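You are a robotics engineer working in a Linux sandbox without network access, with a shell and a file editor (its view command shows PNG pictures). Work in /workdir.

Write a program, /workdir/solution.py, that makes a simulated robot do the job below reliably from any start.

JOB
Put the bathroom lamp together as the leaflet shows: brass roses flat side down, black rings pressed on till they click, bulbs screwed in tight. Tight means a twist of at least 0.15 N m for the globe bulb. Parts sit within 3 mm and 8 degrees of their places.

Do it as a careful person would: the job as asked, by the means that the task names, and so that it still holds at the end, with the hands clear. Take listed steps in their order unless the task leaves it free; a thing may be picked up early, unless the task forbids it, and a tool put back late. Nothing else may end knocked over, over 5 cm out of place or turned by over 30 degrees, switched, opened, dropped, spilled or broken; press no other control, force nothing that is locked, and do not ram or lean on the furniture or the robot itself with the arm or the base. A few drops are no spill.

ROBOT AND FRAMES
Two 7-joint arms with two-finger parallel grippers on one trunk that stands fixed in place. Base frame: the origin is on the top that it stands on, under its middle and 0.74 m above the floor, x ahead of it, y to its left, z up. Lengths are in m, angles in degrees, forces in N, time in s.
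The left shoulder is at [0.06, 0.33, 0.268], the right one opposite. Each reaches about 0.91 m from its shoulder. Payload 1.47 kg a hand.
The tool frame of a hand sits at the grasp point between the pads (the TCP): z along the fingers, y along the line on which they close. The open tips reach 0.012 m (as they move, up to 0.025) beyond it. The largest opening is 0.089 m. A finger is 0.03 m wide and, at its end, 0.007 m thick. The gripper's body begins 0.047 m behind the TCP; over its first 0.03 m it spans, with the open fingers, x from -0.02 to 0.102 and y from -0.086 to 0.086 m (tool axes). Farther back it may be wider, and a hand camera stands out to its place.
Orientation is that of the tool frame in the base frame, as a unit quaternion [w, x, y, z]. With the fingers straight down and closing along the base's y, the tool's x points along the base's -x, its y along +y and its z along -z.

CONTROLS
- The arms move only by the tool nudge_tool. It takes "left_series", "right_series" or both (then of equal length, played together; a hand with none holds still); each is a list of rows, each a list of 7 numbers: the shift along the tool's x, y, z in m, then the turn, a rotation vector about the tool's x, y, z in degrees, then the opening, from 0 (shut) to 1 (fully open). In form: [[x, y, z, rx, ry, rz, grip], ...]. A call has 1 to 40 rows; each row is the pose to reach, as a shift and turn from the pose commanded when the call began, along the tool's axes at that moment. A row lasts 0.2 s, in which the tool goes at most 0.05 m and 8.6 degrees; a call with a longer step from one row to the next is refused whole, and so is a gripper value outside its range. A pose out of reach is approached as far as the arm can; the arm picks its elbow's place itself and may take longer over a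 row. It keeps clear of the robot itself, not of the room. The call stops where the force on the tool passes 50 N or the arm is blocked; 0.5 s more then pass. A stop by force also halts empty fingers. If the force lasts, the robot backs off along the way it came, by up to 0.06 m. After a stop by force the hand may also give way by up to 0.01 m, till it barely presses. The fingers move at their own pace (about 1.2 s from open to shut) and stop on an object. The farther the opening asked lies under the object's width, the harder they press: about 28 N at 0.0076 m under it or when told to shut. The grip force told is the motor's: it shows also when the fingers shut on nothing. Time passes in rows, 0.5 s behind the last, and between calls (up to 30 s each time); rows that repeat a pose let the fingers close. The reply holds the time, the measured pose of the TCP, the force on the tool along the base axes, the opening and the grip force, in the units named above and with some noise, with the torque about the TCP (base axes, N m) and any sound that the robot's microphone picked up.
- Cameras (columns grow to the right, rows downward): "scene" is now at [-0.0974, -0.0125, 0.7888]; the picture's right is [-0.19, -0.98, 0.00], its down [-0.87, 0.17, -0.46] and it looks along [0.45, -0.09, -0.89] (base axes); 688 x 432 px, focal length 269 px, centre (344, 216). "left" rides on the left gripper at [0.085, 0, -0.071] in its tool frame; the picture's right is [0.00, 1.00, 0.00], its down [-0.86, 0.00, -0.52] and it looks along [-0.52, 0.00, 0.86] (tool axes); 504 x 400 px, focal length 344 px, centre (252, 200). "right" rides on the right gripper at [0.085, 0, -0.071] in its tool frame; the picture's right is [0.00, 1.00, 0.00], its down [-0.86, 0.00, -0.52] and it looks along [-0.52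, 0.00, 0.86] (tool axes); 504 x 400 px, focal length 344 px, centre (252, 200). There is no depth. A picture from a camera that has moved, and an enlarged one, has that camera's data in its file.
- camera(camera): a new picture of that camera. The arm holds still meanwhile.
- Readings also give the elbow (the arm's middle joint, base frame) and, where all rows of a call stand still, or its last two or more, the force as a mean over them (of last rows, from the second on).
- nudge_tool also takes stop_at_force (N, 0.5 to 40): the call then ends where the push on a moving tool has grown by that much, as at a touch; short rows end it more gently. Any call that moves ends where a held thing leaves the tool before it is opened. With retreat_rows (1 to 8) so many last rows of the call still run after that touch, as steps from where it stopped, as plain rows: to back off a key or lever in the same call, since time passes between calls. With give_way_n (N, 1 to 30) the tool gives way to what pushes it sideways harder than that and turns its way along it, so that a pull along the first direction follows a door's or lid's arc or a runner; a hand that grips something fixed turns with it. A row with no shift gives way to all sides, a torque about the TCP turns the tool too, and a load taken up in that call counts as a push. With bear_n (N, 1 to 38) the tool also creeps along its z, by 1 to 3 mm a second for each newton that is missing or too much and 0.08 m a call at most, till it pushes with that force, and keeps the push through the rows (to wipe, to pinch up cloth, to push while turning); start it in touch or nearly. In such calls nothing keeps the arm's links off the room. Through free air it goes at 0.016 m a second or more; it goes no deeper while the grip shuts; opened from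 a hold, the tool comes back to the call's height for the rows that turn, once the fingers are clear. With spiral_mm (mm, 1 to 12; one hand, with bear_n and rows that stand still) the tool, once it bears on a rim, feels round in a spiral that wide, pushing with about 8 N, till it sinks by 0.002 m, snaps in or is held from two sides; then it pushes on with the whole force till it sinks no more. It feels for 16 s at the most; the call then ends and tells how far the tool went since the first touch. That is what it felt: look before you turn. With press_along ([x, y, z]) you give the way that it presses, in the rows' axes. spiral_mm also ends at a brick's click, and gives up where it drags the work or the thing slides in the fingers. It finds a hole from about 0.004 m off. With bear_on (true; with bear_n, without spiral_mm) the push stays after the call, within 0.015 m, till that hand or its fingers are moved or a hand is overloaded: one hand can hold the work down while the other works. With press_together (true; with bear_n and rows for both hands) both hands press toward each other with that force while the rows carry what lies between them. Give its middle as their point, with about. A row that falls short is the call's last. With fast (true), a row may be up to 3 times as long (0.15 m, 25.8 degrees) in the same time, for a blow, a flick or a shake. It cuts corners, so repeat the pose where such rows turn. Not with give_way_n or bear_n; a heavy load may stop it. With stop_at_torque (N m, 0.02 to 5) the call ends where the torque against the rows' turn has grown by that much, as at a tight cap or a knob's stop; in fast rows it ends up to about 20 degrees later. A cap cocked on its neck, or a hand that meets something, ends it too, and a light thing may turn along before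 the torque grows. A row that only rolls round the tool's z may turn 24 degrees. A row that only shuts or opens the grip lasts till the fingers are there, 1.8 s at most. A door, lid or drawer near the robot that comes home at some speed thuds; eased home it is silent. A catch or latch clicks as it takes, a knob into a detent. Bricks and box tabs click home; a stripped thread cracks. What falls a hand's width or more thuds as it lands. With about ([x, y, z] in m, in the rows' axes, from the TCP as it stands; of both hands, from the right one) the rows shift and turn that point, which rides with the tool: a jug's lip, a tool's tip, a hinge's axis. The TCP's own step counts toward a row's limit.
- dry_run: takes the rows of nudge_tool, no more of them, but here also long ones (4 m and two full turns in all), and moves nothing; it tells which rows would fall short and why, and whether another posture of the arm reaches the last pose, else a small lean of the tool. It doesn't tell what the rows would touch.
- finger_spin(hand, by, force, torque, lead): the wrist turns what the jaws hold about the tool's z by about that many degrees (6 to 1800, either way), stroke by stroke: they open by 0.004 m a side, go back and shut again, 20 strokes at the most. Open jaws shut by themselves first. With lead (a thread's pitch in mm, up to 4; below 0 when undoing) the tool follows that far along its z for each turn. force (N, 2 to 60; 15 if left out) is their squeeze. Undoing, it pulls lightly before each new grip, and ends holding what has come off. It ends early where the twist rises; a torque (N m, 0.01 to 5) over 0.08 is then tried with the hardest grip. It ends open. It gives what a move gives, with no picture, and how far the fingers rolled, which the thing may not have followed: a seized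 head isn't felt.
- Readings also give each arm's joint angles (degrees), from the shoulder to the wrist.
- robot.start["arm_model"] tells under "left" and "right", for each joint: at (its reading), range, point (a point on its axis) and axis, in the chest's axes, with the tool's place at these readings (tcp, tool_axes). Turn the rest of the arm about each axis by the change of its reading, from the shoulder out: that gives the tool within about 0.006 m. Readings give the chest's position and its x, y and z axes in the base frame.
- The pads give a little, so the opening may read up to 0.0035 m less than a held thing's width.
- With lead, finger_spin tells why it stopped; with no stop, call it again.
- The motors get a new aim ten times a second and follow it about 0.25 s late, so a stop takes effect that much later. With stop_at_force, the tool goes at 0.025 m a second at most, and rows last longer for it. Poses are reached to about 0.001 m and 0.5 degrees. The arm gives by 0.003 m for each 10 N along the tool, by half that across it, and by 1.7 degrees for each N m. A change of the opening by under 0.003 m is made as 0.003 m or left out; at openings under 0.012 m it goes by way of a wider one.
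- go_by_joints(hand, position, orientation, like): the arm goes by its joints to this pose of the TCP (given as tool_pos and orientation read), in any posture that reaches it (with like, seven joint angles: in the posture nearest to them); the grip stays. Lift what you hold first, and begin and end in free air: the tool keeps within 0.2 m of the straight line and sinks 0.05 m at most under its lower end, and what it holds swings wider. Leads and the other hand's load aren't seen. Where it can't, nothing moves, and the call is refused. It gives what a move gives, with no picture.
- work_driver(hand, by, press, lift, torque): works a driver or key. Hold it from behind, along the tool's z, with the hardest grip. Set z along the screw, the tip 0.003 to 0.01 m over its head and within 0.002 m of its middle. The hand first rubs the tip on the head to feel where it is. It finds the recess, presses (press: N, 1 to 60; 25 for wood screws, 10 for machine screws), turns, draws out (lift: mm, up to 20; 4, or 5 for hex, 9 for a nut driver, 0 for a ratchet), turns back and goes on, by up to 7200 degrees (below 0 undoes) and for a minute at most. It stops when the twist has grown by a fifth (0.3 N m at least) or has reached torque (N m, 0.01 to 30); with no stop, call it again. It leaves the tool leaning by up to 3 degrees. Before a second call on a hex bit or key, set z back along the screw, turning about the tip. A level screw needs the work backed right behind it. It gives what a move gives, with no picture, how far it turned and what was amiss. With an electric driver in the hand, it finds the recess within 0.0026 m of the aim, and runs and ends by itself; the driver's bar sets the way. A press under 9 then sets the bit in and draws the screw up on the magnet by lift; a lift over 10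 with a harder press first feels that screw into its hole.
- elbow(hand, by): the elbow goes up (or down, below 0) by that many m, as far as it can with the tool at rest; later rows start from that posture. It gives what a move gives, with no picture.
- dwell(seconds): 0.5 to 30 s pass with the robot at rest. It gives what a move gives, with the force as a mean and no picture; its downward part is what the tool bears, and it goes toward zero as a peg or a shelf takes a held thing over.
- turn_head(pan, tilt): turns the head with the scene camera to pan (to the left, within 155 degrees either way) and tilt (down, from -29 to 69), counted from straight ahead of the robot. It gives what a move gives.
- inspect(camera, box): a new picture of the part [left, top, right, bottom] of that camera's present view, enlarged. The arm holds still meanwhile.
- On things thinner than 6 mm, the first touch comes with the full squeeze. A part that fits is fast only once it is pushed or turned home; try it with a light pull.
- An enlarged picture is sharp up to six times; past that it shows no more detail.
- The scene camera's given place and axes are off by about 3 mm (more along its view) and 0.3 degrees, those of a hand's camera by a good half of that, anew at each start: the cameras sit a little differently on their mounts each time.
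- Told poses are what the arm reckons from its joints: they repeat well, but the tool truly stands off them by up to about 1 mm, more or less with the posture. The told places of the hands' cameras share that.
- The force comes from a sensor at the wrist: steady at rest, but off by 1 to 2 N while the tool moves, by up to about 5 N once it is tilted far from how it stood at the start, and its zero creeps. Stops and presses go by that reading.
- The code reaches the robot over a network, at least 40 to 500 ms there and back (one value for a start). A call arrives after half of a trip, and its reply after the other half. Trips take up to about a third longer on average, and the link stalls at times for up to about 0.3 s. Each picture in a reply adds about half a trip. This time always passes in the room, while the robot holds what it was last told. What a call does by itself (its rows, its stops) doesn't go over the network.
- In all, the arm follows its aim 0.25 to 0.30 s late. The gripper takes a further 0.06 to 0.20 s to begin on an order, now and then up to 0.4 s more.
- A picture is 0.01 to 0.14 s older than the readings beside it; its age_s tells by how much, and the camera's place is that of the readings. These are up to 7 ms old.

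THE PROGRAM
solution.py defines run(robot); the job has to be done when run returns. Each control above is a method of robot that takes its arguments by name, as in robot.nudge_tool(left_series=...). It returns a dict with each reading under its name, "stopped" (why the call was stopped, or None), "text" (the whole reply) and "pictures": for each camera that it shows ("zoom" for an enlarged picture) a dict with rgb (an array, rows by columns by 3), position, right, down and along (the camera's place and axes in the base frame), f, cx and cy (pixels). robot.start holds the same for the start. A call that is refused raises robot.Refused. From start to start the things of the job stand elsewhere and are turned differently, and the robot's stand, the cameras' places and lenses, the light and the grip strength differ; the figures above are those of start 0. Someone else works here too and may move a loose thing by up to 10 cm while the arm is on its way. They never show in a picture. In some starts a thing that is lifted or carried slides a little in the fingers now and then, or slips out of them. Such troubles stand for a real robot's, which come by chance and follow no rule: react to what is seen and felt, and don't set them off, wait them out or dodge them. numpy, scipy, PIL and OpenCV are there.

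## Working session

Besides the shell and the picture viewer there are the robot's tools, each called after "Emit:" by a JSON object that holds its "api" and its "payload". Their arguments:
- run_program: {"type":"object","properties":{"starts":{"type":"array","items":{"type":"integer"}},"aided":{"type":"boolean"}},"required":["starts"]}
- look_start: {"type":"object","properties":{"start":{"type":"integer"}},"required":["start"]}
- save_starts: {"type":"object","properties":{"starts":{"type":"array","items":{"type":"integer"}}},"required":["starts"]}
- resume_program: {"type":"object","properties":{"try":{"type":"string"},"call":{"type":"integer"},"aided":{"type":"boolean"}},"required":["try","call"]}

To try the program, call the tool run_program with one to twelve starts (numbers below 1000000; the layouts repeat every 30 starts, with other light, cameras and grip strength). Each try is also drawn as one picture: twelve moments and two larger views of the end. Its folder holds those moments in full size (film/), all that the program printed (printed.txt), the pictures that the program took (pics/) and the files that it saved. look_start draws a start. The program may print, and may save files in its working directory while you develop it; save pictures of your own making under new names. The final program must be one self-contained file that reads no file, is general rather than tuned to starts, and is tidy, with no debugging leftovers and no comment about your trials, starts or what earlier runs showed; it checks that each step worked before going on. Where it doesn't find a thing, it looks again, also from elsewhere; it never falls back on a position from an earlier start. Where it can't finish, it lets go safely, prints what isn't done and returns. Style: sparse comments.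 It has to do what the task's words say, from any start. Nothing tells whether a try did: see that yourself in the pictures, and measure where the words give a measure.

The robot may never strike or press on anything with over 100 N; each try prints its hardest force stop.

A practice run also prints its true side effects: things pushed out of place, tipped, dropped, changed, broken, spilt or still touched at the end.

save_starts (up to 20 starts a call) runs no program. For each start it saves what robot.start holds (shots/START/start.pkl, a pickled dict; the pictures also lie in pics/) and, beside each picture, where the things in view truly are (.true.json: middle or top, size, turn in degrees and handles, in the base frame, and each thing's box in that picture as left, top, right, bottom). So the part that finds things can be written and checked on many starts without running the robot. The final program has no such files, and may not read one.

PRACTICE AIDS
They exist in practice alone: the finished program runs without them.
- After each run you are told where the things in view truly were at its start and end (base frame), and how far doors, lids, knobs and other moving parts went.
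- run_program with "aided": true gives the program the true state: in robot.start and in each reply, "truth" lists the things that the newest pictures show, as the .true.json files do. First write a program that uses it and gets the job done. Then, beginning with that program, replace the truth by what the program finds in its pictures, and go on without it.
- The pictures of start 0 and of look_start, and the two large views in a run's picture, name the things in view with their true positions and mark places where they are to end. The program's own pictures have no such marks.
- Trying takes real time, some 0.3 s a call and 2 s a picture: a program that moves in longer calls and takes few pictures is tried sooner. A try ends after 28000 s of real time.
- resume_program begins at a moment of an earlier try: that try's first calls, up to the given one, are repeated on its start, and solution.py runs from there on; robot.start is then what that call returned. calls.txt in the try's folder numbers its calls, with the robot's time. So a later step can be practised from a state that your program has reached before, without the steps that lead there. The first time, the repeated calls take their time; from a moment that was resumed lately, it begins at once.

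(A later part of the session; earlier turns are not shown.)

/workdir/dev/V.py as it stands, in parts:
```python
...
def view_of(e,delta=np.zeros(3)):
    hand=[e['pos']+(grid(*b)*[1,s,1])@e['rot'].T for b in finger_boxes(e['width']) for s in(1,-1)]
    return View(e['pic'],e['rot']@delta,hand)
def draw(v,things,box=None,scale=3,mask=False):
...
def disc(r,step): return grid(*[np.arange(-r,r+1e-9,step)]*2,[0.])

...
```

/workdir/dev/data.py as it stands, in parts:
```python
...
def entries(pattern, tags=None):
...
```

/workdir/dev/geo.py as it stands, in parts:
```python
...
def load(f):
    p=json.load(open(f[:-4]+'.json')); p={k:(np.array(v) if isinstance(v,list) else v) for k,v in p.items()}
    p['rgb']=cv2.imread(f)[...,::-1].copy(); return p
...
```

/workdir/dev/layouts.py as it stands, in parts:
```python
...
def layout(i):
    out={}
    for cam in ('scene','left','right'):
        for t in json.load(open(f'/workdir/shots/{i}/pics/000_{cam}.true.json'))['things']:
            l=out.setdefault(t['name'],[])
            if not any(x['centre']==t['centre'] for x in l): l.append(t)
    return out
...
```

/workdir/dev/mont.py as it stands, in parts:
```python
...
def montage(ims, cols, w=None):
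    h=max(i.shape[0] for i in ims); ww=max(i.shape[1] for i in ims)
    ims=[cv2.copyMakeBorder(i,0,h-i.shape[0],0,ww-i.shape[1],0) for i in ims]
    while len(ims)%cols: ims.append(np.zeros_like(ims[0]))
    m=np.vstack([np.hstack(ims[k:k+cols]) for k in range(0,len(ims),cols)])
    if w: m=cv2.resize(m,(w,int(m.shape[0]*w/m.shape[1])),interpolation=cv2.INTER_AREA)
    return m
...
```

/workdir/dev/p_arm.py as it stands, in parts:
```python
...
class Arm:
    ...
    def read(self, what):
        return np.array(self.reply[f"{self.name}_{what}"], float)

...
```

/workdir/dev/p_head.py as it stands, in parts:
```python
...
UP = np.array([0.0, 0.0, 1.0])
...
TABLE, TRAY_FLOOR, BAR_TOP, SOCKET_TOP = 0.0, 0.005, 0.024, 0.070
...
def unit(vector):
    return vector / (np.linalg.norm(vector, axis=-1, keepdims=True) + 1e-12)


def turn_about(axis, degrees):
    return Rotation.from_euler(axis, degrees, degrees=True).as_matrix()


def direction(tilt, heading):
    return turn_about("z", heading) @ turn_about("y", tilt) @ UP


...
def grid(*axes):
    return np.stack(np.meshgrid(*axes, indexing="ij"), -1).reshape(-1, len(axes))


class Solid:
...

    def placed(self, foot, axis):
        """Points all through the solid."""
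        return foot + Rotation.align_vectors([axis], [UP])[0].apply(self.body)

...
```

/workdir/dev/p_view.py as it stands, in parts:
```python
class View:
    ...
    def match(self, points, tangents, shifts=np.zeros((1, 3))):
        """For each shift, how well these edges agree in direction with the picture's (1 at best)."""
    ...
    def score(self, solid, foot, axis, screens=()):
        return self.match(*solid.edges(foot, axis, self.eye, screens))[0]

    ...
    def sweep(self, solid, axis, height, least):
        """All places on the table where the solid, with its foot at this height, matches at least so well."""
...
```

```bash
cd /workdir; cat dev/p_room.py dev/p_eyes_truth.py dev/p_job.py
```

```text
@dataclass(eq=False)
class Part:
    kind: Kind
    foot: np.ndarray


@dataclass(eq=False)
class Socket:
    top: np.ndarray
    fitted: list = field(default_factory=list)

    def seat(self, kind):
        return np.array([*self.top[:2], kind.seat])


@dataclass
class Hold:
    """A part in the hand: where its foot is in the tool frame, and the lean that keeps it upright."""
    kind: Kind
    foot: np.ndarray
    lean: float

    def pose(self, foot, yaw):
        pose = Pose(foot, yaw, self.lean)
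        return pose.shifted(-pose.rot @ self.foot)

    def points(self):
        r = self.kind.radius
        upright = box_points((-r, r), (-r, r), (0, self.kind.height))
        return self.foot + upright @ Pose(UP, 0.0, self.lean).rot


def box_points(*spans):
    axes = [np.linspace(a, b, 1 + int(np.ceil((b - a) / 0.015))) for a, b in spans]
    return np.stack(np.meshgrid(*axes), -1).reshape(-1, 3)


def hand_points(opening):
    """Points that fill the fingers, knuckles, camera and wrist, in the tool frame."""
    tip, pad = tip_reach(opening), opening / 2
    half = np.vstack([box_points((-0.015, 0.015), (pad, pad + 0.011), (tip - 0.04, tip)),
                      box_points((-0.016, 0.016), (pad, pad + 0.034), (tip - 0.07, tip - 0.045)),
                      box_points((-0.02, 0.02), (0, 0.086), (-0.11, -0.052)),
                      box_points((0.02, 0.102), (0, 0.026), (-0.1, -0.047)),
                      box_points((-0.045, 0.045), (0.02, 0.055), (-0.25, -0.08))])
    return np.vstack([half, half * [1, -1, 1]])


class Room:
    """What is known to stand on the table."""

    def __init__(self):
        self.parts, self.sockets, self.leaflet = [], [], None

    def posts(self, ignore):
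        for part in self.parts:
            if part not in ignore:
                yield *part.foot[:2], part.kind.radius, part.foot[2] + part.kind.height
        for socket in self.sockets:
            if socket not in ignore:
                yield *socket.top[:2], 0.0135, SOCKET_TOP
                for kind in socket.fitted:
                    yield *socket.top[:2], kind.radius, kind.seat + kind.height

    def gap(self, poses, points, ignore=()):
        """The least distance between these tool points and anything in the room."""
        x, y, z = np.vstack([p.pos + points @ p.rot.T for p in poses]).T
        gaps = [np.hypot(np.maximum(np.hypot(x - cx, y - cy) - radius, 0), np.maximum(z - top, 0)).min()
                for cx, cy, radius, top in self.posts(ignore)]
        if self.leaflet is not None:
            fx, fy, yaw = self.leaflet
            behind, aside, _ = turn_about("z", -yaw) @ [x - fx, y - fy, z]
            face = z * np.sin(LEAFLET_LEAN) - behind * np.cos(LEAFLET_LEAN)
            gaps.append(np.max([face, np.abs(aside) - LEAFLET_WIDTH / 2, z - LEAFLET_HEIGHT], 0).min())
        return min(gaps, default=1.0)


# ---- dev: perception by truth
import pickle, sys
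LOG=[]
TN={'rose':'lamp rose','sleeve':'fluted sleeve','ring':'locking ring','bulb':'globe bulb'}
def dev_save(arm, tag, pic, truth, **kw):
    n=len(LOG)
    cv2.imwrite(f'd{n:03d}_{tag}.png', pic['rgb'][...,::-1])
    pos,rot=arm.measured()
    LOG.append(dict(file=f'd{n:03d}_{tag}.png',tag=tag,arm=arm.name,pos=pos,rot=rot,width=float(arm.read('width')),truth=truth,pic={k:v for k,v in pic.items() if k!='rgb'},**kw))
    pickle.dump(LOG,open('log.pkl','wb'))
def snap(a,tag,**kw):
    r=a.robot.camera(camera=a.name); pic=r['pictures'][a.name]; dev_save(a,tag,pic,r['truth'],**kw); return pic,r['truth']
def zoom(a,pic,at,half,tag,**kw):
    d=np.array(at)-pic['position']; z=d@pic['along']
    u=pic['cx']+pic['f']*(d@pic['right'])/z; v=pic['cy']+pic['f']*(d@pic['down'])/z
    h=pic['f']*half/z
    r=a.robot.inspect(camera=a.name,box=[int(max(0,u-1.26*h)),int(max(0,v-h)),int(min(504,u+1.26*h)),int(min(400,v+h))])
    dev_save(a,tag,r['pictures']['zoom'],r['truth'],**kw)
def feet(truth,kind): return [np.array([*t['centre'][:2],t['foot_top_z'][0]]) for t in truth if t['name']==TN[kind.name] and t['tilt']<10]
def tops(truth):
    for t in truth:
        if t['name']=='lamp bar':
            u=np.array([np.cos(np.radians(t['yaw'])),np.sin(np.radians(t['yaw'])),0])
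            return [np.array([*t['centre'][:2],SOCKET_TOP])+k*.11*u for k in(-1,0,1)]
def note(*a): print(*[np.round(x,4).tolist() if isinstance(x,(np.ndarray,float)) else x for x in a],file=NOTES)
NOTES=open('out.txt','w',buffering=1)
class Eyes:
    def __init__(s,room): s.room=room
    def scan(s,arm):
        pic,truth=snap(arm,'survey')
        if len(LOG)>3: note('  loose',[(t['name'][-6:],t['centre'],t['tilt']) for t in truth if t['name'] in TN.values() and (t['tilt']>3 or t['foot_top_z'][0]<0.003)])
        for kind in KINDS:
            for f in feet(truth,kind):
                if f[2]<0.022 and not any(np.linalg.norm(p.foot-f)<0.02 for p in s.room.parts): s.room.parts.append(Part(kind,f))
        if tops(truth) and not s.room.sockets: s.room.sockets=[Socket(t) for t in tops(truth)]
        for t in truth:
            if 'leaflet' in t['name']:
                y=t['yaw']+90; s.room.leaflet=(*(np.array(t['centre'])-turn_about('z',y)@[.0965,0,0])[:2],y)
    def locate(s,arm,part):
        pic,truth=snap(arm,'pick_'+part.kind.name,at=part.foot)
        c=[f for f in feet(truth,part.kind) if np.linalg.norm(f-part.foot)<0.03]
        return c[0] if c else None
    def aim(s,arm,socket):
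        pic,truth=snap(arm,'aim_'+arm.hold.kind.name,at=socket.top,hold=(arm.hold.foot,arm.hold.lean))
        zoom(arm,pic,socket.top,0.024,'aimz_'+arm.hold.kind.name)
        pos,rot=arm.measured(); k=arm.hold.kind
        t=min((t for t in truth if t['name']==TN[k.name]),key=lambda t:np.linalg.norm(t['centre']-pos))
        foot=rot.T@(np.array(t['centre'])-k.height/2*UP-pos)
        note('  in hand shift',foot-arm.hold.foot,'tilt',t['tilt'],'w',arm.read('width'),arm.read('grip_force'))
        if np.linalg.norm(foot-arm.hold.foot)>0.0015: arm.hold.foot=foot
        socket.top=min(tops(truth),key=lambda t:np.linalg.norm(t-socket.top))
        return True
    def height_on(s,arm,socket,kind):
        pic,truth=snap(arm,'check_'+kind.name,at=socket.top)
        c=[f for f in feet(truth,kind) if np.linalg.norm(f[:2]-socket.top[:2])<0.004]
        note('  check',c[0]-socket.seat(kind) if c else None)
        return c[0][2] if c else None

def camera_over(x, y, yaw, height=0.45):
    pose = Pose(np.array([x, y, height]), yaw, 20.0)
    return pose.shifted(-pose.rot @ CAMERA_MOUNT)


def grasp_for(kind, lean):
    """The hold in which the pads' lower corners just clear what the part stands on."""
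    reach, slant = tip_reach(2 * kind.radius), np.radians(abs(lean))
    if kind is BULB:
        contact, height = np.array([0, 0, reach - 0.0156]), kind.grip_height
    else:
        contact = np.array([-0.006 * np.sign(lean), 0, reach])
        height = kind.grip_height + 0.009 * np.sin(slant)
    return Hold(kind, contact - height * UP @ Pose(UP, 0.0, lean).rot, lean)


def aside(pose, by=0.055):
    """The pose drawn back from the camera's side, so that what lay under the fingers is in view."""
    return pose.shifted(turn_about("z", pose.yaw) @ [by, 0, 0])


def wrist_has_room(arm, pose):
    return arm.bearing(pose.pos - 0.25 * pose.rot[:, 2])[1] > 0.165


class Job:
    def __init__(self, robot):
        self.robot = robot
        self.arms = [Arm(robot, "left"), Arm(robot, "right")]
        self.room = Room()
        self.eyes = Eyes(self.room)
        self.active = None

    def outline(self, arm):
        points = hand_points(arm.opening)
        return np.vstack([points, arm.hold.points()]) if arm.hold else points

    def routes(self, arm, goal):
        """Clear ways to the goal, the low and direct ones first."""
        start, points = arm.pose, self.outline(arm)
        middle = start.towards(goal, 0.5)
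        detours = [[]] + [[Pose(np.array([x, y, 0.0]), middle.yaw, middle.lean)]
                          for x in (0.28, 0.34) for y in (middle.pos[1], 0.22 * arm.side, 0.33 * arm.side)]
        low, high = sorted((start.pos[2], goal.pos[2]))
        levels = [(start.pos[2], goal.pos[2])] + [(z, z) for z in (high, high + 0.03, high + 0.06, 0.37) if high <= z]
        for first, last in levels:
            for detour in detours:
                path = [start.at_height(first), *(p.at_height(max(first, last)) for p in detour), goal.at_height(last)]
                poses = arm.steps(path, 0.03, 15.0)
                if (all(wrist_has_room(arm, p) or p.pos[2] > 0.2 for p in poses[1:])
                        and self.room.gap(poses, points) > 0.012):
                    yield path + [goal]

    def approach(self, arm, stances, points, ignore=()):
        """Goes to the start of the best stance. A stance is a cost and the poses that the work needs."""
        ranked = []
        for cost, poses in stances:
            if all(wrist_has_room(arm, p) for p in poses):
                gap = self.room.gap(poses, points, ignore)
                if gap > 0.002:
                    turn = arm.side * (poses[0].yaw - arm.bearing(poses[0].pos)[0])
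                    cost += 60 * max(0.02 - gap, 0) + abs(poses[0].yaw - arm.pose.yaw) / 400 + abs(turn - 130) / 400
                    ranked.append((cost, poses, gap))
        ranked.sort(key=lambda entry: entry[0])
        for n, (_, poses, gap) in enumerate(ranked[:40]):
            for m, (path, _) in enumerate(zip(self.routes(arm, poses[0]), range(2))):
                if arm.can_follow(*path, *poses[1:]):
                    note(' stance', n, m, 'of', len(ranked), 'yaw', poses[0].yaw, 'turn', arm.side * (poses[0].yaw - arm.bearing(poses[0].pos)[0]), 'lean', poses[0].lean, 'gap', gap, 'via', len(path) - 3, 'z', path[-2].pos[2])  #dev
                    if not arm.move(*path, hold=1):
                        if arm.hold:
                            self.check_hold(arm)
                        raise Trouble(f"the {arm.name} arm was stopped on its way")
                    return poses
        raise Trouble(f"the {arm.name} arm finds no way")

    def yaws(self, arm, place):
        return [arm.bearing(place)[0] + arm.side * turn for turn in range(25, 340, 10)]

    def travel(self, arm, goal):
        for path in self.routes(arm, goal):
            if arm.can_follow(*path):
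                return arm.move(*path, hold=1)
        return arm.move(arm.pose.at_height(0.36)) and arm.swing_to(goal)

    def park(self, arm):
        self.travel(arm, Pose(np.array([0.27, 0.54 * arm.side, 0.30]), 140.0 * arm.side))
        arm.straighten()

    def use(self, arm):
        if self.active not in (None, arm):
            self.park(self.active)
        self.active = arm
        return arm

    def survey(self):
        for arm in self.arms:
            x, y, _ = arm.pose.pos
            arm.move(Pose(np.array([min(x, 0.4), y, 0.36]), 0.0 if abs(arm.pose.yaw) < 180 else arm.pose.yaw))
        for arm in self.arms:
            arm.swing_to(camera_over(0.32, 0.25 * arm.side, 90.0 * arm.side))
            self.eyes.scan(arm)
        self.park(self.arms[1])
        arm = self.use(self.arms[0])
        arm.move(camera_over(0.29, 0.0, 0.0), hold=1)
        self.eyes.scan(arm)

    def pick(self, part):
        kind = part.kind
        arm = self.use(self.arms[int(part.foot[1] < 0)])
        spread = 2 * kind.radius + 0.016
        stances = []
        for lean in (0.0, -15.0, 15.0, -25.0, 25.0):
            for yaw in self.yaws(arm, part.foot):
                pose = grasp_for(kind, lean).pose(part.foot, yaw)
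                stances.append((abs(lean) / 8, [pose.shifted(0.09 * UP), pose]))
        arm.opening = spread
        hover, pose = self.approach(arm, stances, hand_points(spread), [part])
        foot = self.eyes.locate(arm, part)
        if foot is None:
            self.room.parts.remove(part)
            raise Trouble(f"a {kind.name} is no longer where it was")
        part.foot = foot
        hold = grasp_for(kind, pose.lean)
        pose = hold.pose(foot, pose.yaw)
        arm.move(pose.shifted((kind.height + 0.01) * UP if kind is not BULB else 0.05 * UP), hold=1)
        if not arm.move(pose, step=0.02, hold=1, stop_at_force=10):
            arm.move(hover)
            raise Trouble(f"the fingers met something beside a {kind.name}")
        arm.grip(2 * kind.radius - kind.squeeze)
        note('  gripped', arm.read('width'), arm.read('grip_force'), arm.read('ft_force'))  #dev
        if abs(arm.read("width") - 2 * kind.radius) > 0.003:
            arm.grip(spread)
            arm.move(hover)
            raise Trouble(f"the fingers missed a {kind.name}")
        self.room.parts.remove(part)
        arm.hold = hold
        arm.move(pose.shifted(0.02 * UP), step=0.01)
        arm.move(hold.pose(np.array([*foot[:2], 0.1]), pose.yaw))
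        note('  J', arm.read('joint angles'))  #dev
        arm.straighten()
        note('  J', arm.read('joint angles'))  #dev
        return arm

    def check_hold(self, arm):
        kind = arm.hold.kind
        if abs(arm.read("width") - 2 * kind.radius) > 0.003:
            note('  LOST', arm.read('width'), arm.reply['stopped'])  #dev
            arm.hold = None
            raise Trouble(f"a {kind.name} slipped out of the fingers")

    def insert(self, arm, socket):
        hold, kind = arm.hold, arm.hold.kind
        stances = []
        for yaw in self.yaws(arm, socket.top):
            above = hold.pose(socket.top + 0.03 * UP, yaw)
            stances.append((0, [aside(above), above, hold.pose(socket.seat(kind), yaw)]))
        self.check_hold(arm)
        view = self.approach(arm, stances, self.outline(arm), [socket])[0]
        self.check_hold(arm)
        self.eyes.aim(arm, socket)
        rim = hold.pose(socket.top + 0.008 * UP, view.yaw)
        note('  J', arm.read('joint angles'))  #dev
        if not arm.move(rim.shifted(0.022 * UP), rim, step=0.02, hold=2):
            raise Trouble("cannot get over the socket")
        error = (arm.measured()[0] - rim.pos) * [1, 1, 0]
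        arm.snapped = False
        goal = hold.pose(socket.seat(kind) - 0.001 * UP, view.yaw)
        arm.move(goal, step=0.003, hold=1, stop_at_force=6)
        pos, rot = arm.measured()
        short = (pos + rot @ hold.foot)[2] - kind.seat
        note('  inserted short', short, 'err', error, 'F', arm.read('ft_force'), arm.reply['stopped'] and arm.reply['stopped'][:60], arm.snapped)  #dev
        self.check_hold(arm)
        if short > 0.012:
            raise Trouble("stuck")
        return view

    def let_go(self, arm):
        arm.grip(2 * arm.hold.kind.radius + 0.014)
        arm.hold = None

    def look_at(self, arm, socket, kind):
        """Rises clear and tells at what height the part's foot is on this socket, if it is there."""
        top = max(SOCKET_TOP, kind.seat + kind.height)
        arm.move(arm.pose.at_height(top + 0.06), hold=1)
        return self.eyes.height_on(arm, socket, kind)

    def upright_over(self, arm, socket, z, opening):
        arm.opening = opening
        stances = [(0, [pose.shifted(0.05 * UP), pose]) for yaw in self.yaws(arm, socket.top)
                   for pose in [Pose(np.array([*socket.top[:2], z]), yaw)]]
        return self.approach(arm, stances, hand_points(opening), [socket])[1]

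    def press_ring(self, arm, socket):
        opening = 0.022
        touch = self.upright_over(arm, socket, RING.seat + RING.height + tip_reach(opening), opening)
        arm.move(touch.shifted(0.008 * UP), hold=3)
        idle = arm.read("ft_force")[2]
        arm.move(touch.shifted(-0.004 * UP), step=0.003, stop_at_force=6)
        for _ in range(12):
            push = arm.read("ft_force")[2] - idle
            note('  press', push, arm.measured()[0] - touch.pos, arm.snapped)  #dev
            if arm.snapped or push > 46:
                break
            arm.move(arm.pose.shifted(-np.clip((48 - push) / 4000, 0.001, 0.003) * UP), hold=1)
        arm.move(touch.shifted(0.035 * UP))
        return arm.snapped

    def screw_bulb(self, arm, socket):
        if abs(arm.pose.lean) > 3:
            self.let_go(arm)
            self.look_at(arm, socket, BULB)
            z = grasp_for(BULB, 0.0).pose(socket.seat(BULB) + 0.008 * UP, 0.0).pos[2]
            pose = self.upright_over(arm, socket, z, 0.065)
            arm.move(pose, step=0.02, hold=1, stop_at_force=8)
        arm.hold = None
        for _ in range(4):
            stop = arm.spin(by=720, force=15, torque=0.3, lead=2.8)
            note('  spin', stop, arm.reply.get('fingers rolled'), arm.pose.pos, arm.read('joint angles')[6], [l for l in arm.reply['text'].split('\n') if 'heard' in l])  #dev
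            if stop:
                break
        return bool(stop)

    def fit(self, kind, socket):
        loose = [part for part in self.room.parts if part.kind is kind]
        if not loose:
            raise Trouble(f"no {kind.name} is in sight")
        arm = self.pick(max(loose, key=lambda part: part.foot[0]))
        self.insert(arm, socket)
        socket.fitted.append(kind)
        if kind is BULB:
            self.screw_bulb(arm, socket)
        else:
            self.let_go(arm)
        self.look_at(arm, socket, kind)
        if kind is RING and not arm.snapped:
            self.press_ring(arm, socket)

    def assemble(self):
        self.survey()
        for kind in KINDS:
            shoulder = self.arms[int(kind in (RING, BULB))].shoulder
            for socket in sorted(self.room.sockets, key=lambda s: -np.linalg.norm(s.top[:2] - shoulder)):
                note(kind.name, socket.top, 't', self.active.reply['clock'])  #dev
                for _ in range(3):
                    try:
                        self.fit(kind, socket)
                        break
                    except Trouble as trouble:
                        arm = self.active
                        note('TROUBLE', trouble, 't', arm.reply['clock'], arm.pose.pos, [l[:200] for l in arm.reply['text'].split('\n') if not l.startswith(('left_','right_','chest','clock'))])
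                        _, truth = snap(arm, 'trouble')
                        if arm.hold and abs(arm.read('width') - 2 * kind.radius) < 0.003:
                            return
                        arm.hold = None
                        arm.move(arm.pose.at_height(0.3))
                        self.room.parts = []
                        self.survey()
                else:
                    return


def run(robot):
    job = Job(robot)
    try:
        job.assemble()
    except Trouble as trouble:
        print(trouble)
        note('TROUBLE', trouble, job.active.reply['text'])  #dev
        snap(job.active, 'trouble')  #dev
        return
    for arm in job.arms:
        job.park(arm)
```

```bash
cd /workdir/dev; cat V.py data.py t3.py t4.py t5.py layouts.py; ls ../shots/0 ../shots/0/pics; cat ../shots/0/pics/000_scene.true.json | head -c 2500
```

```text
import sys; sys.path.insert(0,'/workdir/dev')
for _f in ('p_head','p_kinds','p_arm','p_view'): exec(compile(open(f'/workdir/dev/{_f}.py').read(),_f,'exec'))
from data import *; from mont import montage
KN={k.name:k for k in KINDS}
def view_of(e,delta=np.zeros(3)):
    hand=[e['pos']+(grid(*b)*[1,s,1])@e['rot'].T for b in finger_boxes(e['width']) for s in(1,-1)]
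    return View(e['pic'],e['rot']@delta,hand)
def draw(v,things,box=None,scale=3,mask=False):
    im=v.rgb[...,::-1].copy()
    if mask: im[v.open==0]=im[v.open==0]//2+[60,0,60]
    if box is None: box=(0,0,im.shape[1],im.shape[0])
    x0,y0,x1,y1=[int(b) for b in box]
    im=cv2.warpAffine(im,np.float32([[scale,0,(0.5-x0)*scale-.5],[0,scale,(0.5-y0)*scale-.5]]),(int((x1-x0)*scale),int((y1-y0)*scale)),flags=cv2.INTER_CUBIC)
    for t in things:
        P,T=t[0].edges(t[1],t[2],v.eye,*t[3:])
        for u,w in (v.project(P)+.5-[x0,y0])*scale-.5: cv2.circle(im,(int(round(u)),int(round(w))),1,(0,0,255),-1)
    return im
def crop(v,things,at,half,size=330):
    u,w=v.project(np.array(at)); h=v.focal*half/((np.array(at)-v.eye)@v.axes[2]); h=int(h)
    return draw(v,things,(int(u)-h,int(w)-h,int(u)+h,int(w)+h),size/(2*h))
def truths(e,kind): return [t for t in e['truth'] if t['name']==TN[kind.name]]
XY=np.eye(3)[:2]; XYZ=np.eye(3)
def disc(r,step): return grid(*[np.arange(-r,r+1e-9,step)]*2,[0.])

def shot_entries(idx):
    import json
    for i in idx:
        st=pickle.load(open(f'/workdir/shots/{i}/start.pkl','rb'))
        for cam in('left','right'):
            w,x,y,z=st[cam+'_orientation']
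            yield dict(name=f'shot{i}{cam}',pic=st['pictures'][cam],pos=np.array(st[cam+'_tool_pos']),rot=Rotation.from_quat([x,y,z,w]).as_matrix(),width=st[cam+'_width'],truth=[t for l in __import__('layouts').layout(i).values() for t in l],tag='survey')
import pickle, glob, cv2, numpy as np
TN={'rose':'lamp rose','sleeve':'fluted sleeve','ring':'locking ring','bulb':'globe bulb'}
def entries(pattern, tags=None):
    for d in sorted(glob.glob('/workdir/runs/'+pattern)):
        try: L=pickle.load(open(d+'/log.pkl','rb'))
        except FileNotFoundError: continue
        for e in L:
            if tags is None or e['tag'].startswith(tags):
                e=dict(e); e['path']=d+'/'+e['file']; e['name']=d.split('/')[-1]+'/'+e['file'][:-4]
                e['pic']=dict(e['pic'],rgb=cv2.imread(e['path'])[...,::-1].copy()); yield e
from V import *
def small(p,n): return dict(p,rgb=cv2.resize(p['rgb'],None,fx=1/n,fy=1/n,interpolation=cv2.INTER_AREA),f=p['f']/n,cx=p['cx']/n,cy=p['cy']/n)
def resp(v,solid,f,a):
    P,T=solid.edges(f,a,v.eye); nx,ny=v.normals(P,T)
    return np.mean(np.abs((v.sample(v.tensor,P)*np.c_[nx*nx,nx*ny,ny*ny]).sum(1))**.25)
def rose(p):
    r0,z0,r1,zw,rt,e,ri=p
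    arc=[(rt+(26-rt)*np.cos(t)**e,zw+(13-zw)*np.sin(t)**e) for t in np.radians([0,20,40,60,90])]
    return Solid([(r0,0),(26,0),*arc,(r1,13),(ri,z0)],[(r0,0),(26,0),(r1,13)])
def sleeve(p):
    a,b,r=p; s=[(a,0),(r,0),(r,26),(b,26)]; return Solid(s,s)
def ring(p):
    a,c0,c1,b,zb,b2,h=p; return Solid([(a,0),(20-c0,0),(20,c0),(20,h-c1),(20-c1,h),(b,h),(b2,zb),(a-1,zb-1)],[(a,0),(20-c0,0),(20-c1,h),(b,h)])
def bulb(p):
    t,rc,zc,rn,r1,r2,z0=p
    G=[(22.6*np.cos(a),57.5+22.6*np.sin(a)) for a in np.radians(np.linspace(-30,90,9))]
    return Solid([(0,0),(t,0),(rc,z0),(rc,zc),(rn,zc),(r1,29),(r2,38),*G],[(rn,zc)])
M={'rose':(rose,[15.4,2.5,14.25,5.5,19,1.,14.25],[1,1,1,2,2,.2,1]),'sleeve':(sleeve,[15.25,15.25,18.8],[1,1,0]),'ring':(ring,[15,.5,.7,11.15,6,11.15,10.5],[1,1,1,1,1,1,1]),'bulb':(bulb,[3,6.8,19.5,7.3,10.5,15,2],[2,1,2,1,1,1,1])}
for name,(make,p,sc) in M.items():
    k=KN[name]; S=[]; p=np.array(p,float); solid=make(p)
    for e in entries('01[389]_*',('pick_'+name,'aim_'+name,'underz_'+name,'heldz_'+name,'flippedz_'+name)):
        a=UP; pic=e['pic']
        if e['tag'].startswith('pick'):
            if name=='bulb' or len(S)%3: continue
            f=e['at']
        elif e['tag'].startswith('aim'): f=e['pos']+e['rot']@e['hold'][0]
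        elif 'flipped' in e['tag']: a=-UP; f=np.array([*e['pos'][:2],k.height]); pic=small(pic,2)
        else: a=np.array([0,1. if k is ROSE else -1,0]); f=np.array([.32,0,.22])-a*k.height/2; pic=small(pic,2)
        v=View(pic,np.zeros(3),[]); s,f=v.best_shift(solid,f,a,grid(*[np.arange(-.006,.0061,.001)]*3))
        if s>0.6: S.append([v,f,a,3 if 'z' in e['tag'].split('_')[0] else 1])
    if name=='bulb':
        for e in entries('020*','lying_bulb'):
            v=View(e['pic'],np.zeros(3),[])
            for t in truths(e,k):
                if t['tilt']>60:
                    c=[(*v.best_shift(solid,np.array(t['centre'])-.04*a,a,disc(.004,.001)),a) for a in [direction(74,h) for h in range(0,360,5)]]
                    s,f,a=max(c,key=lambda x:x[0]); f,a=v.refine(solid,f,a,XYZ,[UP],.057); S.append([v,f,a,3])
    for step in (.4,.2,.1):
      for rep in range(2):
        for s in S: s[1],_=s[0].refine(make(p),s[1],s[2],XYZ)
        def total(p):
            q=make(p); return sum(w*resp(v,q,f,a) for v,f,a,w in S)/sum(s[3] for s in S)
        best=total(p)
        for i in range(len(p)):
            for d in (step,-step):
                q=p.copy(); q[i]+=d*sc[i]; t=total(q)
                if t>best: best,p=t,q; break
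    print(name,len(S),p.round(2),best)
from V import *
import time, itertools
rec=[]
t0=time.time(); n=0
for e in itertools.chain((e for e in entries('0[12]*','survey') if int(e['file'][1:4])<3),shot_entries(range(0,40,2))):
    v=view_of(e); n+=1
    for k in KINDS:
        T=[np.array(t['centre'][:2]) for t in truths(e,k)]
        c=[]
        for s,f in sorted(v.sweep(k.solid,UP,0.004,0.35),key=lambda x:-x[0]):
            if any(np.linalg.norm(f-g)<0.02 for g in c): continue
            c.append(f); f,_=v.refine(k.solid,f,UP,XY); s=v.score(k.solid,f,UP)
            d=min([np.linalg.norm(f[:2]-t) for t in T]+[1])
            other=[t['name'] for t in e['truth'] if t['name'] in TN.values() and np.linalg.norm(f[:2]-t['centre'][:2])<0.05]
            a=np.arange(24)*np.pi/12; r={'rose':.02,'sleeve':.017,'ring':.016,'bulb':.012}[k.name]
            col=np.median(v.sample(v.rgb,f+np.c_[r*np.cos(a),r*np.sin(a),0*a+(k.height if k is not BULB else .0575)]),0)
            rec.append((k.name,e['name'],s,d,other,f,col,crop(v,[],f+k.waist*UP,0.04,80)))
print(n,(time.time()-t0)/n)
pickle.dump(rec,open('rec.pkl','wb'))
for k in KINDS:
    t=np.array([r[2] for r in rec if r[0]==k.name and r[3]<0.01]); f=sorted([r for r in rec if r[0]==k.name and r[3]>=0.01],key=lambda r:-r[2])
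    print(k.name,len(t),np.percentile(t,[0,5,20,50,90]).round(2),'false',len(f),[(round(r[2],2),r[4][0][-6:] if r[4] else '') for r in f[:10]])
    C=np.array([r[6] for r in rec if r[0]==k.name and r[3]<0.01 and r[2]>0.55]); print('  R',np.percentile(C[:,0],[0,5,50,95,100]).round(),'B/R',np.percentile(C[:,2]/C[:,0],[0,5,50,95,100]).round(2))
from V import *
import itertools
C={k.name:[] for k in KINDS}
for e in itertools.chain(entries('0[12]*',('survey','pick','lying','flipped_')),shot_entries(range(40))):
    v=view_of(e)
    for k in KINDS:
        for t in truths(e,k):
            if t['tilt']>5 or t['centre'][2]>0.047 or t['foot_top_z'][0]>.01: continue
            f=np.array([*t['centre'][:2],t['foot_top_z'][0]])
            if not v.shows(f): continue
            s,f=v.best_shift(k.solid,f,UP,disc(.004,.001)); B=k.solid.placed(f,UP)
            if s<0.6 or v.sample(v.open,B).mean()<.95: continue
            c=v.sample(v.rgb,B).astype(float)+8; C[k.name].append(np.percentile(np.c_[c[:,0],c[:,1]/c[:,0],c[:,2]/c[:,0]],[15,50,85],axis=0))
for k,c in C.items():
    c=np.array(c); print(k,len(c),len(KN[k].solid.body))
    for j,n in enumerate(('R','G/R','B/R')): print('  ',n,'p15',np.percentile(c[:,0,j],[0,5,50]).round(2),'med',np.percentile(c[:,1,j],[0,5,50,95,100]).round(2),'p85',np.percentile(c[:,2,j],[50,95,100]).round(2))
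import json, numpy as np
def layout(i):
    out={}
    for cam in ('scene','left','right'):
        for t in json.load(open(f'/workdir/shots/{i}/pics/000_{cam}.true.json'))['things']:
            l=out.setdefault(t['name'],[])
            if not any(x['centre']==t['centre'] for x in l): l.append(t)
    return out
if __name__=='__main__':
  for i in range(30):
    d=layout(i); s=f'{i:2d} '
    for n in ('lamp rose','fluted sleeve','locking ring','globe bulb'):
        c=min((np.array(t['centre'][:2]) for t in d[n]),key=lambda c:c[0])
        sg=np.sign(c[1])
        own=np.hypot(c[0]-.06,c[1]-.33*sg); oth=np.hypot(c[0]-.06,c[1]+.33*sg)
        s+=f"| {n[-6:]} {c[0]:.3f} {c[1]:+.3f} {own:.3f}{'*' if own<0.17 else ' '}{oth:.3f} "
    b=d['lamp bar'][0]; u=np.array([np.cos(np.radians(b['yaw'])),np.sin(np.radians(b['yaw']))])
    S=[np.array(b['centre'][:2])+k*.11*u for k in(-1,1)]
    lf=d['bathroom lamp leaflet'][0]['centre'][0]-0.0965
    print(s,'| sock xmin %.3f gap %.3f'%(min(c[0] for c in S), lf-max(c[0] for c in S)), 'ymax %.2f'%max(abs(c[1]) for c in S))
../shots/0:
pics
start.pkl

../shots/0/pics:
000_left.json
000_left.png
000_left.true.json
000_right.json
000_right.png
000_right.true.json
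000_scene.json
000_scene.png
000_scene.true.json
{"time_s": 0.0, "things": [{"name": "lamp bar", "centre": [0.268, -0.031, 0.035], "size": [0.33, 0.076, 0.07], "yaw": 86.0, "tilt": 0, "foot_top_z": [0.0, 0.07], "box": [275, 208, 381, 244]}, {"name": "lamp rose", "centre": [0.187, 0.274, 0.012], "size": [0.052, 0.052, 0.013], "yaw": -89.0, "tilt": 0, "foot_top_z": [0.005, 0.018], "box": [221, 260, 241, 279]}, {"name": "fluted sleeve", "centre": [0.185, 0.359, 0.018], "size": [0.038, 0.038, 0.026], "yaw": -89.0, "tilt": 0, "foot_top_z": [0.005, 0.031], "box": [191, 267, 209, 283]}, {"name": "lamp rose", "centre": [0.275, 0.276, 0.012], "size": [0.052, 0.052, 0.013], "yaw": -89.0, "tilt": 0, "foot_top_z": [0.005, 0.018], "box": [221, 234, 240, 251]}, {"name": "fluted sleeve", "centre": [0.273, 0.361, 0.018], "size": [0.038, 0.038, 0.026], "yaw": -89.0, "tilt": 0, "foot_top_z": [0.005, 0.031], "box": [192, 240, 209, 255]}, {"name": "lamp rose", "centre": [0.363, 0.278, 0.012], "size": [0.052, 0.052, 0.013], "yaw": -89.0, "tilt": 0, "foot_top_z": [0.005, 0.018], "box": [220, 210, 238, 226]}, {"name": "fluted sleeve", "centre": [0.361, 0.363, 0.018], "size": [0.038, 0.038, 0.026], "yaw": -89.0, "tilt": 0, "foot_top_z": [0.005, 0.031], "box": [193, 215, 209, 229]}, {"name": "locking ring", "centre": [0.187, -0.321, 0.01], "size": [0.04, 0.04, 0.01], "yaw": -86.0, "tilt": 0, "foot_top_z": [0.005, 0.016], "box": [417, 226, 431, 239]}, {"name": "globe bulb", "centre": [0.193, -0.406, 0.045], "size": [0.045, 0.045, 0.08], "yaw": -86.0, "tilt": 0, "foot_top_z": [0.005, 0.085], "box": [446, 210, 461, 226]}, {"name": "locking ring", "centre": [0.275, -0.315, 0.01], "size": [0.04, 0.04, 0.01], "yaw": -86.0, "tilt": 0, "foot_top_z": [0.005, 0.016], "box": [406, 202, 420, 215]}, {"name":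 "globe bulb", "centre": [0.281, -0.4, 0.045], "size": [0.045, 0.045, 0.08], "yaw": -86.0, "tilt": 0, "foot_top_z": [0.005, 0.085], "box": [434, 187, 450, 203]}, {"name": "locking ring", "centre": [0.362, -0.309, 0.01], "size": [0.04, 0.04, 0.01], "yaw": -86.0, "tilt": 0, "foot_top_z": [0.005, 0.016], "box": [397, 181, 409, 193]}, {"name": "globe bulb", "centre": [0.368, -0.394, 0.045], "size": [0.045, 0.045, 0.08], "yaw": -86.0, "tilt": 0, "foot_top_z": [0.005, 0.085], "box": [423, 165, 438, 182]}, {"name": "bathroom lamp leaflet", "centre": [0.492, -0.012, 0.133], "size": [0.42, 0.193, 0.265], "yaw": -89.0, "tilt": 0, "foot_top_z": [0.0, 0.265], "box": [230, 89, 376, 206]}, {"name": "blue bulb tray", "centre": [0.278, -0.36, 0.011], "si
```

View /workdir/start0/pics/000_scene.png

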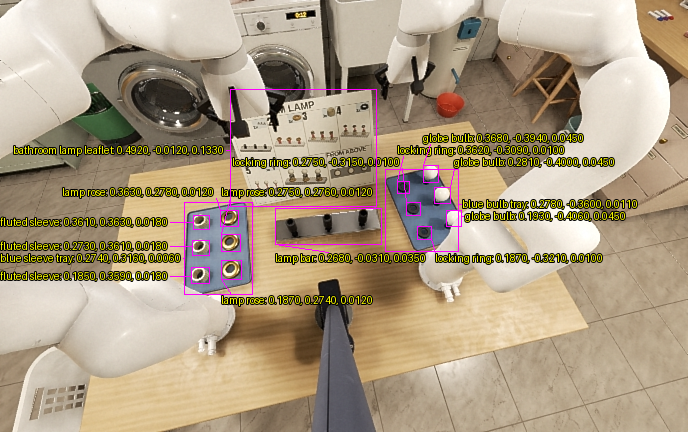

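```bash
cd /workdir/dev; cat mont.py; ls ../runs/018_start29 | head -60; python3 -c "
from V import *
ims=[e['pic']['rgb'][...,::-1] for e in entries('018_*','survey') if int(e['file'][1:4])<3]
print(len(ims))
rows=[np.hstack(ims[i:i+3]) for i in range(0,12,3)]
cv2.imwrite('a.png',np.vstack(rows[:3]))
"; python3 -c "
import json
for t in json.load(open('/workdir/shots/0/pics/000_scene.true.json'))['things'][-3:]: print(t)"
```

```text
import sys, cv2, numpy as np
def montage(ims, cols, w=None):
    h=max(i.shape[0] for i in ims); ww=max(i.shape[1] for i in ims)
    ims=[cv2.copyMakeBorder(i,0,h-i.shape[0],0,ww-i.shape[1],0) for i in ims]
    while len(ims)%cols: ims.append(np.zeros_like(ims[0]))
    m=np.vstack([np.hstack(ims[k:k+cols]) for k in range(0,len(ims),cols)])
    if w: m=cv2.resize(m,(w,int(m.shape[0]*w/m.shape[1])),interpolation=cv2.INTER_AREA)
    return m
if __name__=='__main__':
    cv2.imwrite(sys.argv[1],montage([cv2.imread(f) for f in sys.argv[3:]],int(sys.argv[2])))
calls.txt
d000_survey.png
d001_survey.png
d002_survey.png
d003_pick_rose.png
d004_aim_rose.png
d005_aimz_rose.png
d006_check_rose.png
d007_pick_rose.png
d008_trouble.png
d009_survey.png
d010_survey.png
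d011_survey.png
d012_pick_rose.png
d013_aim_rose.png
d014_aimz_rose.png
d015_check_rose.png
d016_trouble.png
d017_survey.png
d018_survey.png
d019_survey.png
d020_trouble.png
d021_survey.png
d022_survey.png
d023_survey.png
d024_trouble.png
d025_survey.png
d026_survey.png
d027_survey.png
film
film.png
log.pkl
out.txt
pics
printed.txt
solution.py
12
{'name': 'bathroom lamp leaflet', 'centre': [0.492, -0.012, 0.133], 'size': [0.42, 0.193, 0.265], 'yaw': -89.0, 'tilt': 0, 'foot_top_z': [0.0, 0.265], 'box': [230, 89, 376, 206]}
{'name': 'blue bulb tray', 'centre': [0.278, -0.36, 0.011], 'size': [0.19, 0.28, 0.021], 'yaw': -86.0, 'tilt': 0, 'foot_top_z': [0.0, 0.021], 'box': [385, 169, 458, 251]}
{'name': 'blue sleeve tray', 'centre': [0.274, 0.316, 0.006], 'size': [0.19, 0.28, 0.011], 'yaw': -89.0, 'tilt': 0, 'foot_top_z': [0.0, 0.011], 'box': [184, 202, 252, 294]}
```

View /workdir/dev/a.png

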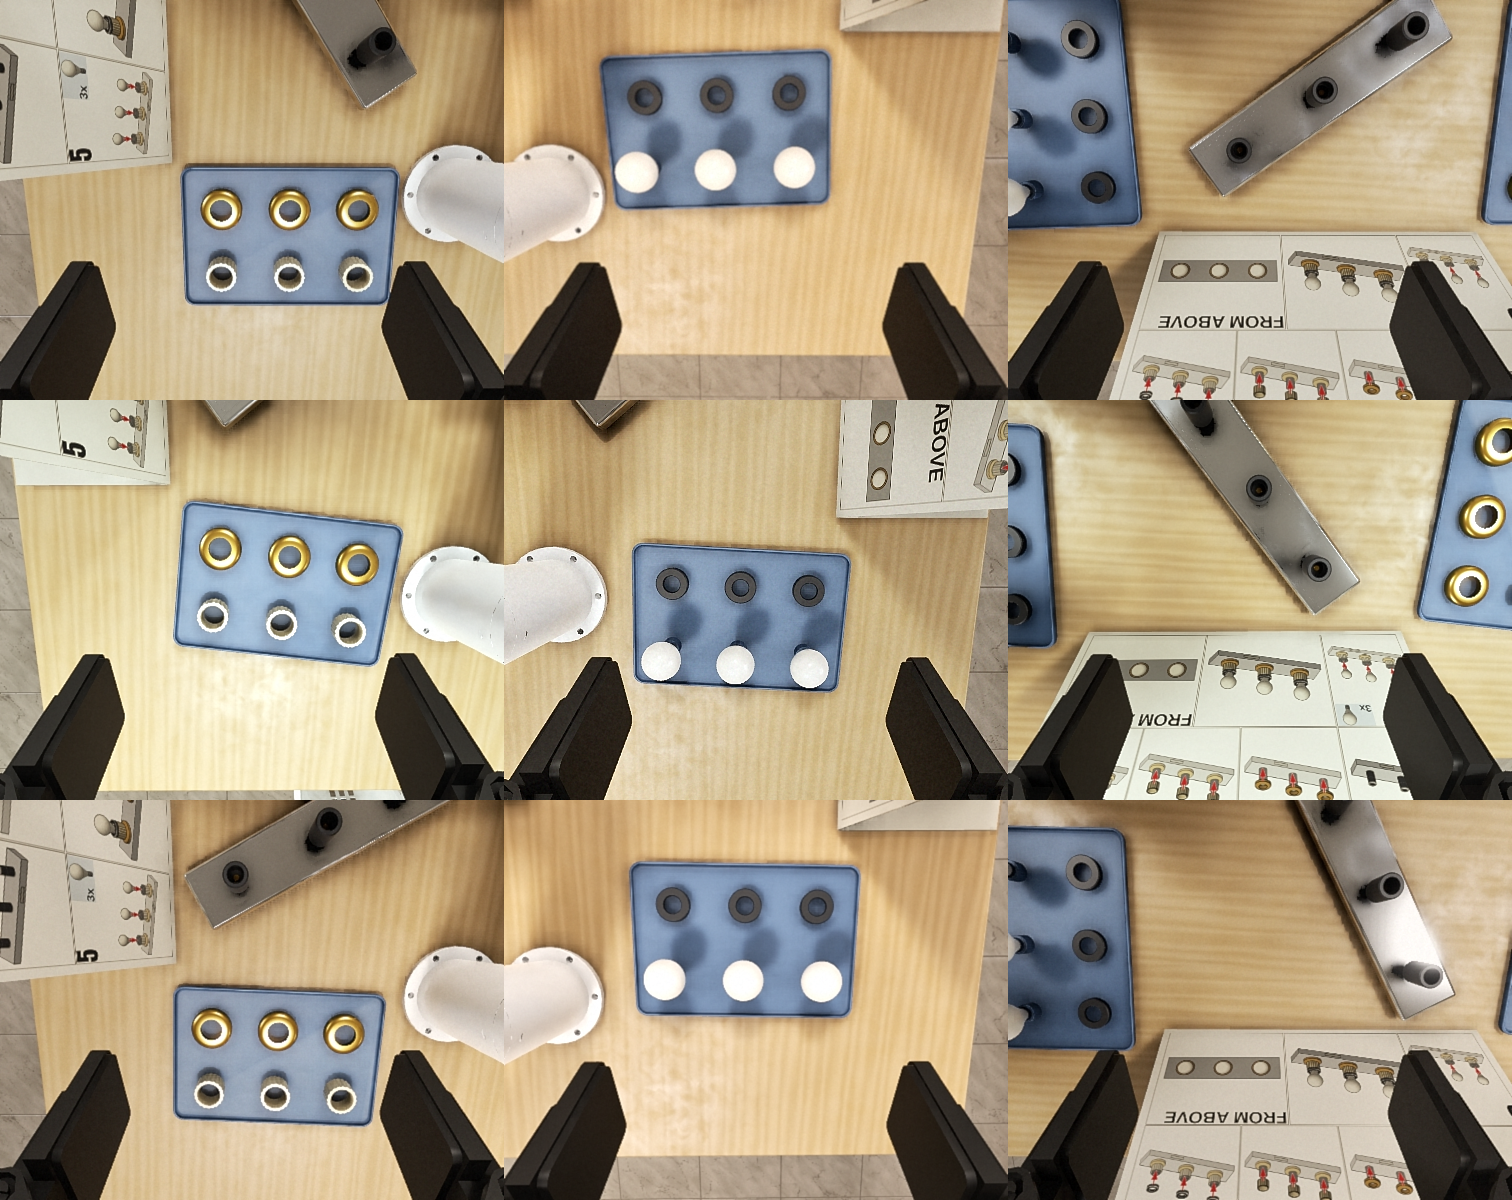

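```bash
cd /workdir/dev; python3 - <<'E'
import re
s=open('p_head.py').read()
s=s.replace('''    def placed(self, foot, axis):''','''    def standing_height(self, axis):
        """How high the foot is when the solid rests on a floor with its axis this way."""
        return np.max(self.section @ [np.hypot(*axis[:2]), -axis[2]])

    def placed(self, foot, axis):''')
s+='''

class Panel:
    """A flat face with straight edges, given by its corners. Its axis is level and tells how it is turned."""

    def __init__(self, *corners):
        sides = [np.linspace(a, b, int(np.linalg.norm(np.subtract(a, b)) / 0.008))
                 for a, b in zip(corners, corners[1:] + corners[:1])]
        self.points = np.vstack([side[1:-1] for side in sides])
        self.tangents = np.vstack([unit(side[2:] - side[:-2]) for side in sides])

    def edges(self, foot, axis, *_):
        frame = np.array([axis, np.cross(UP, axis), UP])
        return foot + self.points @ frame, self.tangents @ frame
'''
open('p_head.py','w').write(s)
E
cat > t6.py <<'E'
from V import *
import time, collections, layouts
BAR=Panel((-.165,-.038,BAR_TOP),(.165,-.038,BAR_TOP),(.165,.038,BAR_TOP),(-.165,.038,BAR_TOP))
LEAFLET=Panel((0,-.21,0),(0,.21,0),(.135,.21,.265),(.135,-.21,.265))
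G=collections.defaultdict(list)
for e in entries('0[12]*','survey'):
    G[e['name'].split('/')[0]].append(e)
ims=[]
for n,es in G.items():
    if len(es)<3: continue
    es=es[:3]; vs=[view_of(e) for e in es]; L=layouts.layout(int(n.split('start')[1]))
    t0=time.time()
    shifts=disc(.024,.004)
    c=[]
    for tile in grid(np.arange(.3,.66,.05),np.arange(-.15,.16,.05),[0.]):
        for h in np.arange(-6,6.1,1.5):
            s=sum(v.match(*LEAFLET.edges(tile,direction(90,h)),shifts) for v in vs)
            c.append((s.max(),tile+shifts[s.argmax()],h))
    c.sort(key=lambda x:-x[0]); s,f,h=c[0]
    t=L['bathroom lamp leaflet'][0]; y=t['yaw']+90; tf=np.array(t['centre'])-turn_about('z',y)@[.0965,0,0]
    other=next(x for x in c if np.linalg.norm(x[1]-f)>.02)
    print(n,'leaf %.2f'%s,(f-tf)[:2].round(3),h-y,'2nd %.2f'%other[0],(other[1]-f).round(3),'%.1fs'%(time.time()-t0))
    ims+= [draw(v,[(LEAFLET,f,direction(90,h))],scale=1) for v in vs]
    t0=time.time()
    mids=sorted((c for v in vs for c in v.sweep(SOCKET,UP,BAR_TOP,0.3)),key=lambda c:-c[0])
    b=L['lamp bar'][0]
    print('   socks',[(round(s,2),round(float(np.linalg.norm(f[:2]-b['centre'][:2])),3)) for s,f in mids[:12]])
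    c=sorted(((sum(v.score(BAR,f*[1,1,0],direction(90,h)) for v in vs),f,h) for _,f in mids[:15] for h in range(180)),key=lambda x:-x[0]); s,f,h=c[0]
    other=next(x for x in c if np.linalg.norm(x[1]-f)>.02)
    print('   bar %.2f'%s,(f[:2]-b['centre'][:2]).round(4),(h-b['yaw']+90)%180-90,'2nd %.2f'%other[0],'%.1fs'%(time.time()-t0))
cv2.imwrite('a.png',montage(ims[:6],3))
print(set(k for i in range(30) for k in layouts.layout(i)))
E
python3 t6.py
```

```text
012_start6 leaf 0.69 [-0.001  0.004] -1.5 2nd 0.46 [ 0.038 -0.004  0.   ] 4.0s
   socks [(np.float64(0.88), 0.108), (np.float64(0.85), 0.112), (np.float64(0.84), 0.001), (np.float64(0.83), 0.112), (np.float64(0.78), 0.108), (np.float64(0.77), 0.334), (np.float64(0.73), 0.333), (np.float64(0.71), 0.333), (np.float64(0.64), 0.352), (np.float64(0.62), 0.304), (np.float64(0.59), 0.251), (np.float64(0.55), 0.303)]
   bar 1.09 [-0.     0.001] 0.0 2nd 0.99 2.4s
013_start18 leaf 0.79 [-0.001  0.   ] -1.5 2nd 0.51 [ 0.   -0.11  0.  ] 4.1s
   socks [(np.float64(0.89), 0.113), (np.float64(0.84), 0.003), (np.float64(0.83), 0.111), (np.float64(0.8), 0.108), (np.float64(0.7), 0.286), (np.float64(0.66), 0.267), (np.float64(0.66), 0.299), (np.float64(0.65), 0.272), (np.float64(0.63), 0.282), (np.float64(0.62), 0.112), (np.float64(0.57), 0.269), (np.float64(0.54), 0.329)]
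   bar 1.09 [-0.003  0.   ] -1.0 2nd 0.84 2.4s
018_start18 leaf 0.78 [-0.001  0.   ] -1.5 2nd 0.51 [ 0.   -0.11  0.  ] 4.1s
   socks [(np.float64(0.89), 0.113), (np.float64(0.87), 0.003), (np.float64(0.83), 0.111), (np.float64(0.8), 0.108), (np.float64(0.7), 0.286), (np.float64(0.66), 0.267), (np.float64(0.66), 0.299), (np.float64(0.65), 0.272), (np.float64(0.64), 0.112), (np.float64(0.63), 0.282), (np.float64(0.57), 0.269), (np.float64(0.56), 0.326)]
   bar 1.10 [-0.003  0.   ] -1.0 2nd 0.85 2.2s
018_start22 leaf 0.72 [ 0.004 -0.004] 0.0 2nd 0.45 [-0.008  0.162  0.   ] 3.9s
   socks [(np.float64(0.85), 0.002), (np.float64(0.77), 0.11), (np.float64(0.76), 0.29), (np.float64(0.72), 0.288), (np.float64(0.71), 0.277), (np.float64(0.71), 0.277), (np.float64(0.65), 0.107), (np.float64(0.64), 0.313), (np.float64(0.62), 0.279), (np.float64(0.59), 0.353), (np.float64(0.59), 0.342), (np.float64(0.57), 0.308)]
   bar 0.90 [0.002 0.   ] 1.0 2nd 0.56 2.3s
018_start29 leaf 0.91 [-0.001  0.   ] 0.0 2nd 0.49 [ 0.034 -0.01   0.   ] 4.0s
   socks [(np.float64(0.88), 0.108), (np.float64(0.87), 0.108), (np.float64(0.83), 0.001), (np.float64(0.82), 0.003), (np.float64(0.68), 0.387), (np.float64(0.65), 0.369), (np.float64(0.65), 0.369), (np.float64(0.64), 0.227), (np.float64(0.63), 0.251), (np.float64(0.62), 0.392), (np.float64(0.61), 0.227), (np.float64(0.56), 0.358)]
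   bar 1.30 [-0.003  -0.0005] 0.0 2nd 0.78 2.0s
018_start3 leaf 0.77 [0.004 0.   ] 0.0 2nd 0.47 [0.    0.158 0.   ] 3.6s
   socks [(np.float64(0.91), 0.003), (np.float64(0.9), 0.112), (np.float64(0.9), 0.109), (np.float64(0.86), 0.001), (np.float64(0.85), 0.11), (np.float64(0.74), 0.388), (np.float64(0.73), 0.335), (np.float64(0.72), 0.318), (np.float64(0.72), 0.402), (np.float64(0.64), 0.394), (np.float64(0.62), 0.066), (np.float64(0.6), 0.391)]
   bar 1.21 [-0.0005  0.0005] 1.0 2nd 1.01 2.1s
019_start17 leaf 0.56 [-0.002 -0.007] 0.5 2nd 0.47 [0.008 0.17  0.   ] 4.1s
   socks [(np.float64(0.89), 0.003), (np.float64(0.89), 0.106), (np.float64(0.87), 0.111), (np.float64(0.76), 0.111), (np.float64(0.76), 0.316), (np.float64(0.75), 0.335), (np.float64(0.74), 0.316), (np.float64(0.68), 0.318), (np.float64(0.65), 0.282), (np.float64(0.65), 0.111), (np.float64(0.62), 0.27), (np.float64(0.58), 0.406)]
   bar 1.13 [0.     0.0025] -1.0 2nd 0.55 2.4s
020_start17 leaf 0.55 [0.002 0.009] 0.5 2nd 0.46 [0.004 0.154 0.   ] 4.0s
   socks [(np.float64(0.87), 0.111), (np.float64(0.87), 0.106), (np.float64(0.87), 0.003), (np.float64(0.76), 0.335), (np.float64(0.76), 0.111), (np.float64(0.75), 0.316), (np.float64(0.73), 0.316), (np.float64(0.7), 0.111), (np.float64(0.68), 0.318), (np.float64(0.64), 0.282), (np.float64(0.6), 0.27), (np.float64(0.58), 0.405)]
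   bar 1.11 [0.     0.0025] -1.0 2nd 0.54 2.2s
{'globe bulb', 'lamp bar', 'bathroom lamp leaflet', 'locking ring', 'blue sleeve tray', 'fluted sleeve', 'lamp rose', 'blue bulb tray'}
```

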